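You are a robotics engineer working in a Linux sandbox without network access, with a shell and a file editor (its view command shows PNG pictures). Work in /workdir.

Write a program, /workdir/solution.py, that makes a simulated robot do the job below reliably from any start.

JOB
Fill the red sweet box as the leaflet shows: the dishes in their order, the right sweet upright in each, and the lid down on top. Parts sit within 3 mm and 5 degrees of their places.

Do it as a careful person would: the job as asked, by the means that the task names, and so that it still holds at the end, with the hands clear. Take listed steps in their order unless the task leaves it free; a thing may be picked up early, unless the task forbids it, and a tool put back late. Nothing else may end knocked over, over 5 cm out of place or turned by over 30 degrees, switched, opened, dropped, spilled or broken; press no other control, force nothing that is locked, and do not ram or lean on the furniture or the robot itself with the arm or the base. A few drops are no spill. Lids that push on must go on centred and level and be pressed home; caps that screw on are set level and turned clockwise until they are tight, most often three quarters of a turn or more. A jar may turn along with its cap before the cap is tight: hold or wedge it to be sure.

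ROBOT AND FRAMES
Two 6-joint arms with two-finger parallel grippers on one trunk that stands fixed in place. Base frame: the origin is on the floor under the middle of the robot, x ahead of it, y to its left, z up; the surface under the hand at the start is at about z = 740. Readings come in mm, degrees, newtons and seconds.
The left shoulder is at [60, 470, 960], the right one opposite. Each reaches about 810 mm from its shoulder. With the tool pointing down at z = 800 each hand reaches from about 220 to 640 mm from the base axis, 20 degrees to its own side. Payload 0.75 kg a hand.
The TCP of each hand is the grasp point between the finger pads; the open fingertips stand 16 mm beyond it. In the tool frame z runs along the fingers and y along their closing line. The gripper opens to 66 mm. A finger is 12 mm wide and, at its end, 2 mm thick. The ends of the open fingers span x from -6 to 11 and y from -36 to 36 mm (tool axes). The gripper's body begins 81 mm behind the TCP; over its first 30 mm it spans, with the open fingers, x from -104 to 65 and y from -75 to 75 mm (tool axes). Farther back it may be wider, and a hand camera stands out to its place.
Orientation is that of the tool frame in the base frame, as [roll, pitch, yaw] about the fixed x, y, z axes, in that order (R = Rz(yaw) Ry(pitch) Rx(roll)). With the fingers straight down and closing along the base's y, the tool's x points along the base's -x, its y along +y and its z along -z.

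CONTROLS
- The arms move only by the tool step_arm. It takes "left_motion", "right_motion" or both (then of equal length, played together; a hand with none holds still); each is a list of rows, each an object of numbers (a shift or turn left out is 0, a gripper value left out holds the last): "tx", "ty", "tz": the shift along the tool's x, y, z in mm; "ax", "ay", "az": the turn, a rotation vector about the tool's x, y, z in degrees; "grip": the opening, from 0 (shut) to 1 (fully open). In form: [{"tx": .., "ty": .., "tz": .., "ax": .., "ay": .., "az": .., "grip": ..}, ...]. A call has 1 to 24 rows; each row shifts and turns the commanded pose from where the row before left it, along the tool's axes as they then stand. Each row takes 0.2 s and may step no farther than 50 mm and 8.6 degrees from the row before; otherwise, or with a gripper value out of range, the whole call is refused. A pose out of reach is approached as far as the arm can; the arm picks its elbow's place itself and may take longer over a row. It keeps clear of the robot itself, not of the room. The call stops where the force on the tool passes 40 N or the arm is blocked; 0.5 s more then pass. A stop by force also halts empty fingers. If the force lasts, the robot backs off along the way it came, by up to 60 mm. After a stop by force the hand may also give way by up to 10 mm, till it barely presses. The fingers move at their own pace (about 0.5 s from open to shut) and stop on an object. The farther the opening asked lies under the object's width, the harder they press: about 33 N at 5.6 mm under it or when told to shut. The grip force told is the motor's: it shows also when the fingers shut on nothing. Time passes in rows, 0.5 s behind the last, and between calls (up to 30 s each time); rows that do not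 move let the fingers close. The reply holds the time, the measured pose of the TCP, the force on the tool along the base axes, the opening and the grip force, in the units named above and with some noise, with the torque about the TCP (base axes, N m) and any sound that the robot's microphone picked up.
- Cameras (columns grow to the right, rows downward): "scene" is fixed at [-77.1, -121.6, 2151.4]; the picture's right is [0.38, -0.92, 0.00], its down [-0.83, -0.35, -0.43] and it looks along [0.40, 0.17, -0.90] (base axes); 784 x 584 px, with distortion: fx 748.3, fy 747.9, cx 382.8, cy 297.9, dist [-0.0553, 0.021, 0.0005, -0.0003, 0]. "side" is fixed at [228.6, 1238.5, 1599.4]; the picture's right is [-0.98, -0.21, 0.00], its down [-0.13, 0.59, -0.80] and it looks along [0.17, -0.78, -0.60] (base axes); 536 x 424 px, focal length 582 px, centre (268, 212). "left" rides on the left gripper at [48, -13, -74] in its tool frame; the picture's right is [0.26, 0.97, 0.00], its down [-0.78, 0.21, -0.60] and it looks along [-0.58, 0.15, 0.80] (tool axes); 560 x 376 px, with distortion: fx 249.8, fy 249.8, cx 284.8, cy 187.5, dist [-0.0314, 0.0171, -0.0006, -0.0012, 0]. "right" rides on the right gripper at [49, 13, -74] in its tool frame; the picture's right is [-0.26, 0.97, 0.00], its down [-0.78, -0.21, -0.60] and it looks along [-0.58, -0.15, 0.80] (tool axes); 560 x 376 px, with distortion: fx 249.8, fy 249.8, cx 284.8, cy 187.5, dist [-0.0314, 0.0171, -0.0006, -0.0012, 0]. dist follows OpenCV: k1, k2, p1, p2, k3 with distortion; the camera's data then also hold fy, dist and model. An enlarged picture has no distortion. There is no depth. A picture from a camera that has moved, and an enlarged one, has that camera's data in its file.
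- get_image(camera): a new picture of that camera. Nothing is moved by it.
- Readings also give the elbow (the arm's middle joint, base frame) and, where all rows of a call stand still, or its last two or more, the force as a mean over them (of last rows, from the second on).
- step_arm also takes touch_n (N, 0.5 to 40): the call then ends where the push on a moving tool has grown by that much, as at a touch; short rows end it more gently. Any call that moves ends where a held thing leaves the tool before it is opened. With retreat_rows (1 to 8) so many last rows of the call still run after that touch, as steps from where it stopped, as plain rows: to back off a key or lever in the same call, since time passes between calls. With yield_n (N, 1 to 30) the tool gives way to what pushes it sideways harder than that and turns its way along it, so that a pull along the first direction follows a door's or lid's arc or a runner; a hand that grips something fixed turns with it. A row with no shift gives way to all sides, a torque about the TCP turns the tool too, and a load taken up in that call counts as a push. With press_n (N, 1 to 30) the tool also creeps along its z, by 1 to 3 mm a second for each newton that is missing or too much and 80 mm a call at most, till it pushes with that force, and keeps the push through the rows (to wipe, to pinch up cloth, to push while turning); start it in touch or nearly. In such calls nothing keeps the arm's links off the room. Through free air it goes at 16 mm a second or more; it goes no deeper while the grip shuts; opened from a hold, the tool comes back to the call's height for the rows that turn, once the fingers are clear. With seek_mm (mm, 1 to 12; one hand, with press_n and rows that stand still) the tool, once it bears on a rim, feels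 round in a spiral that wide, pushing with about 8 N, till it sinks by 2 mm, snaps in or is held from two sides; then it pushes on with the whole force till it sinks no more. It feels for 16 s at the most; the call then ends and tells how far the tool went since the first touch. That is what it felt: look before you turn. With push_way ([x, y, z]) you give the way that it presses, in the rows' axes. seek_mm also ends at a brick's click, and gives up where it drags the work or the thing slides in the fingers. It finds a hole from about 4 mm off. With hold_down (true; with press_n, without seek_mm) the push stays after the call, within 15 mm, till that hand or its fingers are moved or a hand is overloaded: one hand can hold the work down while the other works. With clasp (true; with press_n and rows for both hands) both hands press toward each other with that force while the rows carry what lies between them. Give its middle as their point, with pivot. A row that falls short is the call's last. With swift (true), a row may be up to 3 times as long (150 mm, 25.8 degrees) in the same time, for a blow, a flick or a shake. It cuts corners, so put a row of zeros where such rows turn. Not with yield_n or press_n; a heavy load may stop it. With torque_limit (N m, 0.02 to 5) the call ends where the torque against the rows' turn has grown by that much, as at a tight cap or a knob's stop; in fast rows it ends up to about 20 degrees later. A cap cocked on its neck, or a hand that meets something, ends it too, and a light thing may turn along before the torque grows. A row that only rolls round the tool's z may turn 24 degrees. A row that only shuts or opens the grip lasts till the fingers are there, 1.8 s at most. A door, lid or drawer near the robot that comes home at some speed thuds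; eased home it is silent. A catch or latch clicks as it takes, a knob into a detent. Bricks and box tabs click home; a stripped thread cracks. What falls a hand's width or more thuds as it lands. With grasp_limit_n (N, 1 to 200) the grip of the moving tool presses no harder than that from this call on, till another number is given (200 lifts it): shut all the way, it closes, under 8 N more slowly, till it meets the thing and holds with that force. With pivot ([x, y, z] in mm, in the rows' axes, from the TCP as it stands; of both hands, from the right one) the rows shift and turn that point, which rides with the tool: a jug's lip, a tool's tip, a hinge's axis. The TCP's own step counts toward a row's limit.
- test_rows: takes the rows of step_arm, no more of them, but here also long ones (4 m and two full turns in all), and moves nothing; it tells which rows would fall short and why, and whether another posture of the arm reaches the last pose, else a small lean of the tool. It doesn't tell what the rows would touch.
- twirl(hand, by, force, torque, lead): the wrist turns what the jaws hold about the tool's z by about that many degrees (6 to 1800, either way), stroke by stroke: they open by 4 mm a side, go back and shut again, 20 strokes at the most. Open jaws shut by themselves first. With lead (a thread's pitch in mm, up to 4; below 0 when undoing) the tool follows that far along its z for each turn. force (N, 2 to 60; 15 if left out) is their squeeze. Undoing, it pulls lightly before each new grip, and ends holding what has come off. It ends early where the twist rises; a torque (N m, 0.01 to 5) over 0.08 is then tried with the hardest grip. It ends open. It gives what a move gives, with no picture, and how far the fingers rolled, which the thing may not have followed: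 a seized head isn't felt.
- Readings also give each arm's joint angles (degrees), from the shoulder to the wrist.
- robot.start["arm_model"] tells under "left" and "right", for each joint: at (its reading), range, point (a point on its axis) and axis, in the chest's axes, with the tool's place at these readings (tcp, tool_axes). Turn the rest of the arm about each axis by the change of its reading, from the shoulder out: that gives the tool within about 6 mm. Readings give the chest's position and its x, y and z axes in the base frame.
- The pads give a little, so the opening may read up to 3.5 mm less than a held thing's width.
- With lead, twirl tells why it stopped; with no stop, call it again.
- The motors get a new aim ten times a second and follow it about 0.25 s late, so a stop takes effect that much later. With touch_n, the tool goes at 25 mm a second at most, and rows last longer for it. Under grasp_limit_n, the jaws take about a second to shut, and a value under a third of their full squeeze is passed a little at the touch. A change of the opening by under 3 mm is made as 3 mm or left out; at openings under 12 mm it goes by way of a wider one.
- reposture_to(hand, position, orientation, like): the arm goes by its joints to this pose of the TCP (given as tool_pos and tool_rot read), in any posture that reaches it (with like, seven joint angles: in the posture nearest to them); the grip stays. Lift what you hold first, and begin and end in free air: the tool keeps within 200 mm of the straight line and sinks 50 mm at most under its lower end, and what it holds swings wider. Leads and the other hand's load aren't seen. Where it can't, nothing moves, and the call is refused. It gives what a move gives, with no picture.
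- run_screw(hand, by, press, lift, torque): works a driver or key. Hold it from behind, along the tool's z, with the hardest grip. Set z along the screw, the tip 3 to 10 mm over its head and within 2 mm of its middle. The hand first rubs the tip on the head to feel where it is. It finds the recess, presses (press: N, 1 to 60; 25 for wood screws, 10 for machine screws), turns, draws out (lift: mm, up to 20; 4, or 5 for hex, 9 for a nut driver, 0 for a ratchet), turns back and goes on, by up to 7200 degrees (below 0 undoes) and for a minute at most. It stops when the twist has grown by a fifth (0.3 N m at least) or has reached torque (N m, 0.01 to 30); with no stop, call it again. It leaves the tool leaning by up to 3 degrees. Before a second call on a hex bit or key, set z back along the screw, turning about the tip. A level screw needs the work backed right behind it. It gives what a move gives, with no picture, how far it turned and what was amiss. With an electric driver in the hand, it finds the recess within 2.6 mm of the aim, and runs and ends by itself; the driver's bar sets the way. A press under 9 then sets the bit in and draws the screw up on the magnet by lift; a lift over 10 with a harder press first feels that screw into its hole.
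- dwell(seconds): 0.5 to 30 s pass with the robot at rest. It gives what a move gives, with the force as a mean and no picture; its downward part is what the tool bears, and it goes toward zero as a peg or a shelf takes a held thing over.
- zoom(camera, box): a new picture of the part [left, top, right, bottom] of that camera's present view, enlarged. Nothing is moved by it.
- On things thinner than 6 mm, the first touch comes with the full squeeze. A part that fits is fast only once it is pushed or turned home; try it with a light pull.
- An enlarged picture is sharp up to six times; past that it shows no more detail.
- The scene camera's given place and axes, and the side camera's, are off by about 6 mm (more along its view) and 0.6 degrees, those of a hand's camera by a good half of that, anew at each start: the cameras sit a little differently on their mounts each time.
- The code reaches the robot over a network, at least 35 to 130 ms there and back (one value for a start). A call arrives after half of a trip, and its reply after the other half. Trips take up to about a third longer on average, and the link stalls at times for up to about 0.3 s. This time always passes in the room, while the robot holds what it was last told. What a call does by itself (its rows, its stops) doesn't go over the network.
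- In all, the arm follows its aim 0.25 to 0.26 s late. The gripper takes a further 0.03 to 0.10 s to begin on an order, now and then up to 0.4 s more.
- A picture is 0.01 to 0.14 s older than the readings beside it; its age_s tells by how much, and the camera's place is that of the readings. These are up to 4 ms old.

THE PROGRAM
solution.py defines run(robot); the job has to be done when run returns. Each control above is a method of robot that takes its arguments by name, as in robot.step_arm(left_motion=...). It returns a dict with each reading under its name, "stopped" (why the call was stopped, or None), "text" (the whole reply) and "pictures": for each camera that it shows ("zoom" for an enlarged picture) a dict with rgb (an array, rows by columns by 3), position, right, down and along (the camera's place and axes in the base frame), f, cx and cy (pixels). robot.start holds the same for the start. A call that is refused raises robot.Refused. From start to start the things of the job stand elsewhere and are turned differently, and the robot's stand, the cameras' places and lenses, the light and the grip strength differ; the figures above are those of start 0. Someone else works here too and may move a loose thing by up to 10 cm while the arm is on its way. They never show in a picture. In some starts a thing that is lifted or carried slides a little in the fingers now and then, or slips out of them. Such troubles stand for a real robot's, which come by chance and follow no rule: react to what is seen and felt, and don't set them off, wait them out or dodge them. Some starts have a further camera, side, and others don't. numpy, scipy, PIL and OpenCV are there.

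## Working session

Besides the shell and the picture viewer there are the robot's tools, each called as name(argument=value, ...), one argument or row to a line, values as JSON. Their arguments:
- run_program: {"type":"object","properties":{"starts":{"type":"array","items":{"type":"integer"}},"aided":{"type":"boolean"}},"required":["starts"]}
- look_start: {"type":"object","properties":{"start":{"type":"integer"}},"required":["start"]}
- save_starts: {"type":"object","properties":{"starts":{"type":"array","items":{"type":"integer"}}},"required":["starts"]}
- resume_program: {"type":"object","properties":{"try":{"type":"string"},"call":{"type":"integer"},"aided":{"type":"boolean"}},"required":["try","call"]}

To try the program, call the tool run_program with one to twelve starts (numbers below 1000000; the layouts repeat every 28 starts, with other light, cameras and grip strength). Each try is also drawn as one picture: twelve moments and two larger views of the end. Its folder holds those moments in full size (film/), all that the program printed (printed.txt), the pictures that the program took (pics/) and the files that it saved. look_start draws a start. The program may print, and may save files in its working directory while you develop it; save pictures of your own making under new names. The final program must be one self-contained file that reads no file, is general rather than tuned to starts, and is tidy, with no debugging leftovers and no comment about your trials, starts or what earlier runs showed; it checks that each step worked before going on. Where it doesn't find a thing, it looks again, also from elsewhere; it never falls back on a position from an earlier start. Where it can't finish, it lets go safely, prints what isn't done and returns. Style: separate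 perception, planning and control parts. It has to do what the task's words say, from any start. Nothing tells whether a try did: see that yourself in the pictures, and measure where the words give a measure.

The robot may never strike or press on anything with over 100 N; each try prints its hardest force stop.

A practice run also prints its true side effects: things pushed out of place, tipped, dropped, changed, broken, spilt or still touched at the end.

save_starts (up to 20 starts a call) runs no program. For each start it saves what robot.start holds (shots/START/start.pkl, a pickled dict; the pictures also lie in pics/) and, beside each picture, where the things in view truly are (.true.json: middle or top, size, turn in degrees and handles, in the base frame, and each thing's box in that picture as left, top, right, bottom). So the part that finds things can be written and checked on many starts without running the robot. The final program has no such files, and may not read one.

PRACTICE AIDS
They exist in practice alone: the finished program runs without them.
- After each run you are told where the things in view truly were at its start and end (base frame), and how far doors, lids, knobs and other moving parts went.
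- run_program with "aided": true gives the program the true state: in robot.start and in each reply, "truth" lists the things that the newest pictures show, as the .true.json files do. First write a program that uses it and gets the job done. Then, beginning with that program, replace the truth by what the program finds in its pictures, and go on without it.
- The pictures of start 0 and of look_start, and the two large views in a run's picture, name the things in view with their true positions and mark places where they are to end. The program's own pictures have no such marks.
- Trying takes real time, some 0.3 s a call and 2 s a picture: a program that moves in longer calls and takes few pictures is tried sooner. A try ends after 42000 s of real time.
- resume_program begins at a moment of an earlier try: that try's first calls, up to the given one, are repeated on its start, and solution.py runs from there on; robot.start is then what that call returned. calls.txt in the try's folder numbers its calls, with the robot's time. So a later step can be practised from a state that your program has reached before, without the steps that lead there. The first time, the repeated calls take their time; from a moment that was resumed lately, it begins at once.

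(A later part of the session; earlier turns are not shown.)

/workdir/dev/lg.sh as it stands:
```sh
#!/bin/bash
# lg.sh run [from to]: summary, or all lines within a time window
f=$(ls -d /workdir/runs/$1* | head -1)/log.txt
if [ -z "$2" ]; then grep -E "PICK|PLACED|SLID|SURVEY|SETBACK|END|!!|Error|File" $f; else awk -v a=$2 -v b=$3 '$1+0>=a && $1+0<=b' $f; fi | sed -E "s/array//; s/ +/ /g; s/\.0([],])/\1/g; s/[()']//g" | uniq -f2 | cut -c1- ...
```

```bash
cd /workdir && cat dev/show.py dev/crop.py dev/mont.py; ls runs/011_start12 | head -8; ls runs/011_start12 | wc -l; dev/lg.sh 011_start12 | head -70
```

```text
# usage: show.py run cols scale n1 n2 ... [raw]
from lib import *
a=sys.argv[1:]; raw='raw' in a; a=[x for x in a if x!='raw']
ims=[]
for n in a[3:]:
    run=a[0]
    if '/' in n: run,n=a[0]+'_start'+n.split('/')[0],n.split('/')[1]
    s=shot_of(run,n); im=canvas(s.view,float(a[2])) if raw else overlay(s,s.meta.get('after'),scale=float(a[2]))
    cv2.putText(im,'p'+n,(4,14),0,.5,(0,255,0),1); ims.append(im)
c=int(a[1]); h=max(i.shape[0] for i in ims); w=max(i.shape[1] for i in ims)
M=np.zeros((h*-(-len(ims)//c),w*c,3),np.uint8)
for i,im in enumerate(ims): M[i//c*h:i//c*h+im.shape[0],i%c*w:i%c*w+im.shape[1]]=im
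cv2.imwrite('/workdir/dev/m1.png',M)
# crop.py run cols size n:name ... [raw] [fit]
from lib import *
a=sys.argv[1:]; raw='raw' in a; fit='fit' in a; a=[x for x in a if x not in('raw','fit')]; W=int(a[2]); ims=[]
for x in a[3:]:
    n,k=x.split(':'); s=shot_of(a[0]+'_start'+n.split('/')[0],n.split('/')[1]) if '/' in n else shot_of(a[0],n); A={n:p for n,p in s.meta['after'].items() if n in SHAPES} if 'after' in s.meta else s.places(); sh=SHAPES[k]
    if k not in A: A[k]=s.world.place(k,s.camera)
    e=s.edges(k,A[k],s.blockers(A)); sc=s.meta.get('scores',{}).get(k,0)
    if fit: f=Fit(s.view,e,A[k],np.eye(6)*2); A[k]=f.place; sc=f.score
    uv=np.clip(s.view.pixels(apply(A[k],sh.faces.reshape(-1,3))),0,s.view.size); c=(uv.min(0)+uv.max(0))/2; z=W/(np.ptp(uv,axis=0).max()*(1.5 if k in SWEETS else 1.12))
    M=np.array([[z,0,W/2-z*c[0]],[0,z,W/2-z*c[1]]]); im=cv2.warpAffine(canvas(s.view,1),M,(W,W),flags=cv2.INTER_CUBIC)
    if not raw and len(e[0]):
        for u,v in s.view.pixels(apply(A[k],e[0]))*z+M[:,2]: cv2.circle(im,(int(u*8),int(v*8)),12,(255,0,0) if k in('yellow','orange','white','almond','box','lid') else (0,255,255),-1,cv2.LINE_AA,3)
    cv2.putText(im,f'{x} {sc:.2f}',(4,14),0,.5,(0,255,0),1); ims.append(im)
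c=int(a[1]); M=np.zeros((W*-(-len(ims)//c),W*c,3),np.uint8)
for i,im in enumerate(ims): M[i//c*W:i//c*W+W,i%c*W:i%c*W+W]=im
cv2.imwrite('/workdir/dev/m1.png',M)
import sys, cv2, numpy as np
def mont(files, cols, out, scale=1.0, labels=None):
    ims=[cv2.imread(f) if isinstance(f,str) else f for f in files]
    ims=[cv2.resize(i,None,fx=scale,fy=scale,interpolation=cv2.INTER_AREA) for i in ims]
    h=max(i.shape[0] for i in ims); w=max(i.shape[1] for i in ims)
    rows=(len(ims)+cols-1)//cols
    M=np.zeros((rows*h,cols*w,3),np.uint8)
    for k,i in enumerate(ims):
        r,c=divmod(k,cols); M[r*h:r*h+i.shape[0],c*w:c*w+i.shape[1]]=i
        if labels: cv2.putText(M,str(labels[k]),(c*w+4,r*h+16),0,0.5,(0,255,255),1)
    cv2.imwrite(out,M)
if __name__=='__main__':
    out,cols,scale=sys.argv[1],int(sys.argv[2]),float(sys.argv[3])
    mont(sys.argv[4:],cols,out,scale,[f[-28:] for f in sys.argv[4:]])
calls.txt
film
film.png
log.txt
moves.pkl
p001.jpg
p001.pkl
p002.jpg
564
 6.7 c21 SURVEY p016 missing []
 80.0 c52 SLIDE box left [-40.1 86.1 0. ] [506. 51.5 740. ] 52.0
 96.4 c64 SLID [465.8 134.3 740. ] 51.8
 96.4 c64 PICK white left tilt 0 cost 0.4 to box at [313.1 144.9 740. ] lean 0 TRUE [314, 143, 753] 0
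 117.1 c83 PLACED white [-0.6, 0.1, 0.1, 0.3, 0.1], TRUE r=1.0 a=9.0 foot=[745, 771] tilt=0 yaw=1
 117.1 c83 PICK green left tilt 0 cost 0.7 to box at [561.3 278.6 740.1] lean 0 TRUE [563, 276, 753] 0
 145.4 c104 PLACED green [ 0.4, -0.4, -0.4, 1.2, 0.4], TRUE r=61.8 a=-0.1 foot=[745, 771] tilt=0 yaw=1
 145.4 c104 PICK yellow left tilt 12 cost 1.1 to box at [301.7 279.3 740. ] lean 0 TRUE [304, 277, 753] 0
 177.9 c129 PLACED yellow [ 2.9, -1.6, 3.4, 1.8, -0.4], TRUE r=61.2 a=-2.3 foot=[745, 779] tilt=4 yaw=0
 177.9 c129 PICK yellow left tilt 0 cost 0.6 to box at [477.4 192.6 748.5] lean 2 TRUE [478, 192, 762] 4
 197.7 c150 PLACED yellow [ 0.7, 1.2, 2.3, 2.7, -0.1], TRUE r=61.7 a=0.6 foot=[745, 771] tilt=0 yaw=1
 197.7 c150 PICK yellow left tilt 0 cost 0.6 to box at [476. 196.2 747.3] lean 3 TRUE [476, 193, 758] 0
 215.7 c169 PLACED yellow [ 0.5, -1.7, -0.6, 2.1, -0.2], TRUE r=61.7 a=0.6 foot=[745, 771] tilt=0 yaw=0
 215.7 c169 PICK pink left tilt 12 cost 1.0 to box at [424. 420.4 740. ] lean 0 TRUE [427, 417, 753] 0
 223.6 c172 SETBACK pink is not where it was
 229.3 c189 SURVEY p085 missing []
 229.3 c189 PICK pink left tilt 12 cost 1.1 to box at [451.7 470. 740. ] lean 0 TRUE [455, 467, 753] 0
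 274.3 c219 PLACED pink [-0.3, 0.6, 0.6, 0.7, 0.1], TRUE r=62.4 a=0.6 foot=[745, 771] tilt=0 yaw=1
 274.3 c219 PICK white left tilt 0 cost 0.6 to box at [466.2 134.8 746.4] lean 4 TRUE [466, 131, 758] 0
 294.5 c236 PLACED white [-0.8, 2.5, 2.6, 3.7, -0.6], TRUE r=1.0 a=9.0 foot=[745, 771] tilt=0 yaw=0
 294.5 c236 PICK white left tilt 0 cost 0.5 to box at [464.5 134.8 747.7] lean 4 TRUE [466, 133, 758] 0
 311.8 c254 PLACED white [ 0.3, -1. , -0.5, 1.9, 0.2], TRUE r=0.0 a=-30.0 foot=[745, 771] tilt=0 yaw=0
 311.8 c254 PICK green left tilt 0 cost 0.4 to box at [418.5 171.5 746.8] lean 1 TRUE [417, 171, 758] 0
 327.5 c268 PLACED green [ 1.1, 0.4, 0.6, 1.1, -0.8], TRUE r=63.1 a=-1.5 foot=[745, 771] tilt=0 yaw=0
 327.5 c268 PICK purple left tilt 12 cost 1.6 to box at [539.3 489.1 739.9] lean 0 TRUE [542, 485, 753] 0
 361.0 c295 PLACED purple [-0. , 0.9, 2.1, 2.4, 0.4], TRUE r=61.8 a=-0.1 foot=[745, 771] tilt=0 yaw=0
 361.0 c295 PICK purple left tilt 12 cost 1.3 to box at [514.1 94.3 746.4] lean 2 TRUE [513, 93, 758] 0
 375.6 c309 PLACED purple [-0.7, 0.1, 0.5, 0.9, 0.1], TRUE r=62.0 a=1.2 foot=[745, 771] tilt=0 yaw=0
 375.6 c309 PICK orange left tilt 0 cost 0.7 to box at [425.1 292.6 740. ] lean 0 TRUE [427, 291, 753] 0
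 401.9 c328 PLACED orange [ 0.2, -1.3, 2.4, 4.3, 1. ], TRUE r=62.6 a=0.7 foot=[745, 771] tilt=0 yaw=0
 401.9 c328 PICK orange left tilt 0 cost 0.7 to box at [455.6 74.1 747.3] lean 4 TRUE [456, 70, 758] 0
 417.0 c344 PLACED orange [ 0. , -0.9, 0.9, 2.5, 0.5], TRUE r=61.7 a=0.6 foot=[745, 771] tilt=0 yaw=0
 417.0 c344 PICK blue left tilt 12 cost 0.9 to box at [350. 530.8 740.1] lean 0 TRUE [353, 528, 753] 0
 451.5 c374 PLACED blue [-0.2, 1.1, 2.5, 2.3, 0.1], TRUE r=61.5 a=-0.0 foot=[745, 771] tilt=0 yaw=0
 451.5 c374 PICK yellow left tilt 0 cost 1.0 to box at [472.6 192. 744.3] lean 1 TRUE [475, 192, 758] 0
 466.9 c388 PLACED yellow [ 1.3, -1.5, -2.6, 2.1, 0.1], TRUE r=62.6 a=-0.3 foot=[745, 771] tilt=0 yaw=-1
 466.9 c388 PICK blue left tilt 0 cost 0.6 to box at [406.8 109.6 747.4] lean 3 TRUE [409, 107, 758] 0
 486.3 c407 PLACED blue [ 1.3, 0.2, 0.4, 1.2, -0.3], TRUE r=63.0 a=-1.6 foot=[745, 771] tilt=0 yaw=0
 486.3 c407 PICK mooncake right tilt 20 cost 6.1 to [302. 84.] at [ 391. -223.5 755.7] lean 1 TRUE [389, -225, 755] 0
 517.5 c426 PLACED mooncake [ 0.5 0.1 -0. -0.2 0.2 0. ]
 517.5 c426 PICK mooncake left tilt 0 cost 1.2 to box at [302.5 84.1 749.5] lean 0 TRUE [304, 83, 750] 0
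 545.5 c446 PLACED mooncake [-0.6, 1.3, 0. , 1. , -0. ], TRUE r=2.2 a=11.4 foot=[749, 768] tilt=0 yaw=5
 545.5 c446 PICK green left tilt 0 cost 0.5 to box at [414.7 172.8 746.8] lean 0 TRUE [417, 170, 758] 0
 570.9 c472 PLACED green [ 2.7, -2.3, 2.5, 3.4, 0.5], TRUE r=61.6 a=-3.7 foot=[745, 779] tilt=4 yaw=0
 570.9 c472 PICK green left tilt 0 cost 0.8 to box at [418.6 171.7 747.3] lean 3 TRUE [420, 171, 762] 4
 592.4 c495 PLACED green [-0.4, 0.8, 0.7, 1.1, -0.2], TRUE r=62.4 a=-3.1 foot=[745, 780] tilt=5 yaw=0
 592.4 c495 PICK taro right tilt 20 cost 6.1 to [302. 84.] at [ 394.2 -452.1 749.5] lean 2 TRUE [391, -453, 749] 0
 625.3 c514 PLACED taro [ 0.3 1.1 0. -0. 0. -0. ]
 625.3 c514 PICK taro left tilt 0 cost 0.8 to box at [302.3 85.1 749. ] lean 0 TRUE [302, 84, 749] 0
 655.6 c537 PLACED taro [-0.1, -0.7, -0.1, 1.1, 0. ], TRUE r=62.6 a=-0.3 foot=[749, 767] tilt=0 yaw=-27
 655.6 c537 PICK tea left tilt 10 cost 1.7 to box at [350.2 -32.4 755.5] lean 1 TRUE [349, -34, 755] 0
 686.2 c564 PLACED tea [ 0.8, -0.6, -0. , 1.4, -0. ], TRUE r=62.8 a=0.5 foot=[749, 767] tilt=0 yaw=19
 686.2 c564 PICK green left tilt 0 cost 0.5 to box at [421.4 173.1 747.9] lean 3 TRUE [421, 170, 762] 5
 711.0 c587 PLACED green [-2.3, -0.2, 3.2, 2.1, -0.2], TRUE r=62.6 a=-0.5 foot=[745, 771] tilt=0 yaw=-1
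 711.0 c587 PICK green left tilt 0 cost 0.5 to box at [418.8 169.1 744.4] lean 2 TRUE [419, 168, 758] 0
 732.9 c610 PLACED green [-0. , 0.5, 2.4, 2.2, 0.8], TRUE r=62.5 a=-0.8 foot=[745, 771] tilt=0 yaw=0
 732.9 c610 PICK green left tilt 0 cost 0.5 to box at [419.2 172.8 744. ] lean 1 TRUE [419, 169, 758] 0
 753.0 c631 PLACED green [ 0.5, -1.7, 0.8, 2.8, 0.9], TRUE r=61.8 a=-0.1 foot=[745, 771] tilt=0 yaw=0
 753.0 c631 PICK sesame right tilt 28 cost 4.6 to box at [ 561.7 -461.2 751. ] lean 1 TRUE [558, -463, 753] 0
 806.4 c676 PLACED sesame [ 0.2, -0.3, 3. , 1.8, -0. ], TRUE r=63.9 a=-0.9 foot=[749, 775] tilt=0 yaw=19
 806.4 c676 PICK foil left tilt 0 cost 1.1 to box at [319.8 17.3 755. ] lean 2 TRUE [320, 16, 756] 0
 842.9 c705 PLACED foil [ 0.4, -0.9, 0.7, 1.7, -0. ], TRUE r=62.0 a=1.2 foot=[749, 769] tilt=0 yaw=6
 842.9 c705 PICK peach left tilt 20 cost 4.9 to box at [341.6 -98.9 755.9] lean 1 TRUE [341, -100, 760] 0
 880.7 c736 PLACED peach [ 2.5, 0.3, -0.9, 0.9, -0. ], TRUE r=62.0 a=1.2 foot=[749, 777] tilt=0 yaw=9
 880.7 c736 PICK peach left tilt 0 cost 7.5 to box at [517.9 93.5 758.6] lean 0 TRUE [517, 91, 763] 0
 920.6 c768 PLACED peach [-0.9, -0.9, -0.3, 1.2, 0. ], TRUE r=63.1 a=-1.5 foot=[749, 777] tilt=0 yaw=9
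 920.6 c768 PICK almond right tilt 28 cost 2.8 to box at [ 413.5 -148.4 753. ] lean 14 TRUE [412, -150, 752] 15
 968.8 c809 PLACED almond [-0.1, -0.7, 0.7, 3. , 0. ], TRUE r=64.0 a=-0.9 foot=[749, 766] tilt=0 yaw=2
 968.8 c809 PICK orange left tilt 12 cost 1.6 to box at [455.7 69.7 745.3] lean 1 TRUE [458, 66, 758] 0
 993.4 c827 PLACED orange [-0.4, 1.9, -0.2, 0.9, -0.4], TRUE r=62.6 a=0.7 foot=[745, 771] tilt=0 yaw=0
```

View /workdir/start0/pics/000_scene.png

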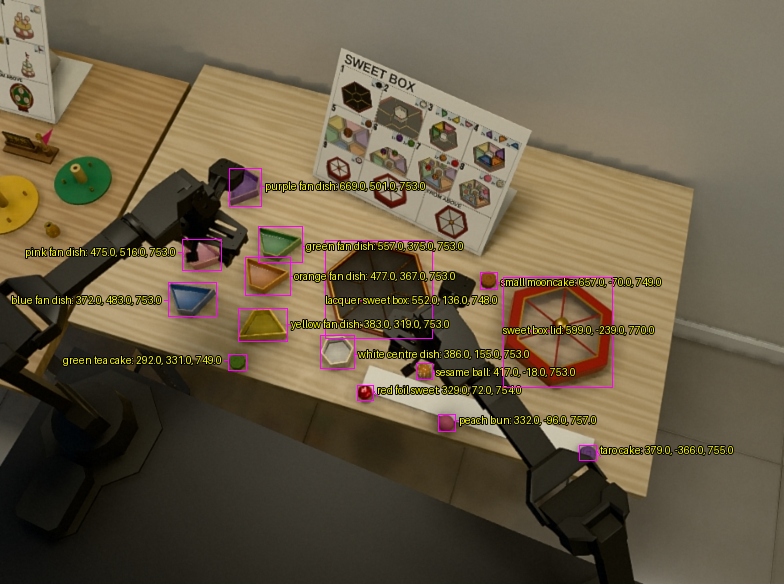

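```bash
cd /workdir && dev/lg.sh 011_start12 327 376 | grep -v "line z" | head -50
```

```text
 327.5 c268 p107 l box84 green82 yellow98 pink94 orange94 white98 leaflet99
 327.5 c268 PLACED green [ 1.1, 0.4, 0.6, 1.1, -0.8], TRUE r=63.1 a=-1.5 foot=[745, 771] tilt=0 yaw=0
 327.5 c268 PICK purple left tilt 12 cost 1.6 to box at [539.3 489.1 739.9] lean 0 TRUE [542, 485, 753] 0
 331.3 c270 p108 l purple74
 333.3 c272 p109 l purple97
 335.8 c274 grip 0 {grasp_limit_n: 200.0} -> 2.1 22.4
 337.8 c276 p110 l purple98
 337.8 c276 held purple vs plan [-0.9 -1.1 0.5 -1.5 -1. -0.1] open 2.1
 345.6 c279 p111 l box74 purple97
 345.6 c279 held purple vs plan [-1.3 -1. 1.1 -1.5 -2. 0.1] open 2.1
 350.4 c284 p112 l box85 purple99
 350.4 c284 held purple vs plan [-2.3 0.6 1.9 -4.4 -4.1 -0.9] open 2.1
 352.9 c287 p113 l box93 purple98
 352.9 c287 held purple vs plan [-2.6 1.2 2.7 -5.6 -5. -1. ] open 2.1
 354.1 c289 p114 l box88 purple99
 354.1 c289 held purple vs plan [-2.8 1.9 3.1 -7.1 -5.7 -1.3] open 2.1
 357.9 c292 grip 13.0 {grasp_limit_n: 200} -> 13.2 0.1
 361.0 c295 p115 l box76 purple83 pink98 yellow98 green92 white92
 361.0 c295 PLACED purple [-0. , 0.9, 2.1, 2.4, 0.4], TRUE r=61.8 a=-0.1 foot=[745, 771] tilt=0 yaw=0
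 361.0 c295 PICK purple left tilt 12 cost 1.3 to box at [514.1 94.3 746.4] lean 2 TRUE [513, 93, 758] 0
 362.8 c297 p116 l box80 purple81 pink99 yellow97 green95 orange94 white93 foil88
 364.9 c299 p117 l box91 purple92
 367.5 c301 grip 0 {grasp_limit_n: 200.0} -> 2.1 22.3
 367.5 c302 p118 l box99 purple95
 367.5 c302 held purple vs plan [-0.6 1.2 0.5 1.3 -4.4 0.2] open 2.1
 369.4 c304 p119 l box92 purple84
 369.4 c304 held purple vs plan [-0.5 1. 0.4 2. -4.6 0.4] open 2.1
 372.2 c306 grip 13.0 {grasp_limit_n: 200} -> 13.2 0.0
 375.6 c309 p120 l box82 purple88 pink94 yellow88 green96 orange87 white94 tea95 foil61
 375.6 c309 PLACED purple [-0.7, 0.1, 0.5, 0.9, 0.1], TRUE r=62.0 a=1.2 foot=[745, 771] tilt=0 yaw=0
 375.6 c309 PICK orange left tilt 0 cost 0.7 to box at [425.1 292.6 740. ] lean 0 TRUE [427, 291, 753] 0
```

```bash
cd /workdir/dev && python show.py 011_start12 3 1.15 108 109 110 111 113 115 raw
```

```text
(no output)
```

View /workdir/dev/m1.png

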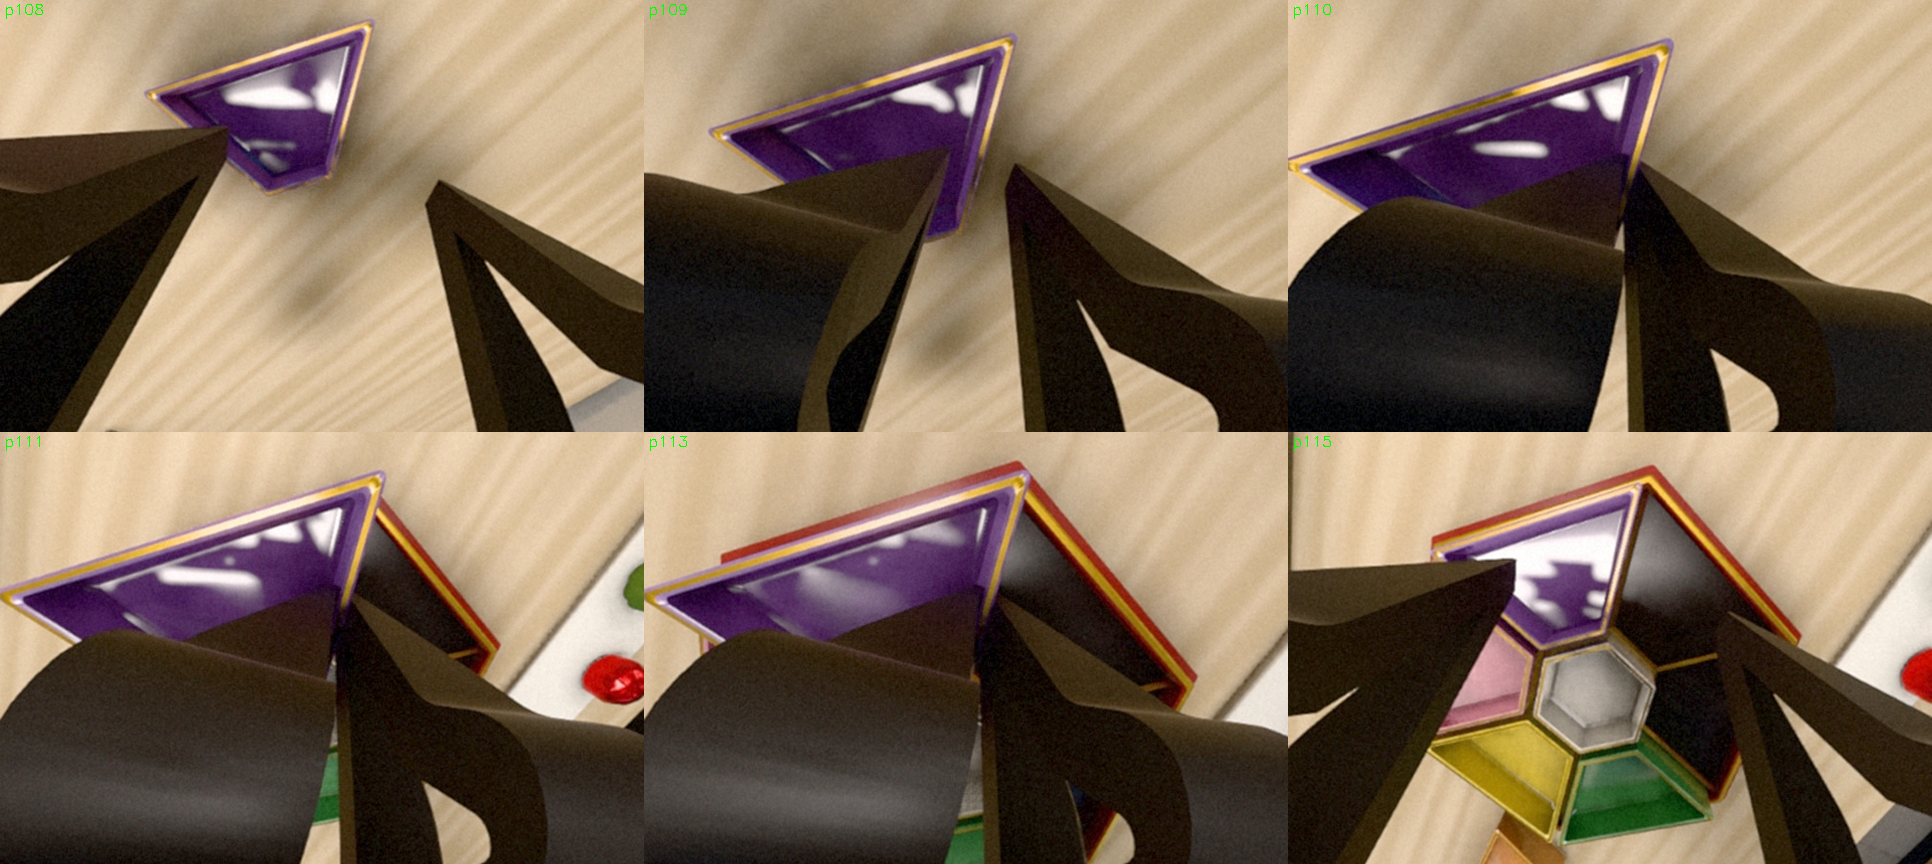

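```bash
cd /workdir/dev && python crop.py 011_start12 3 520 115:purple 115:green 115:white 120:yellow 107:pink 109:purple
```

```text
(no output)
```

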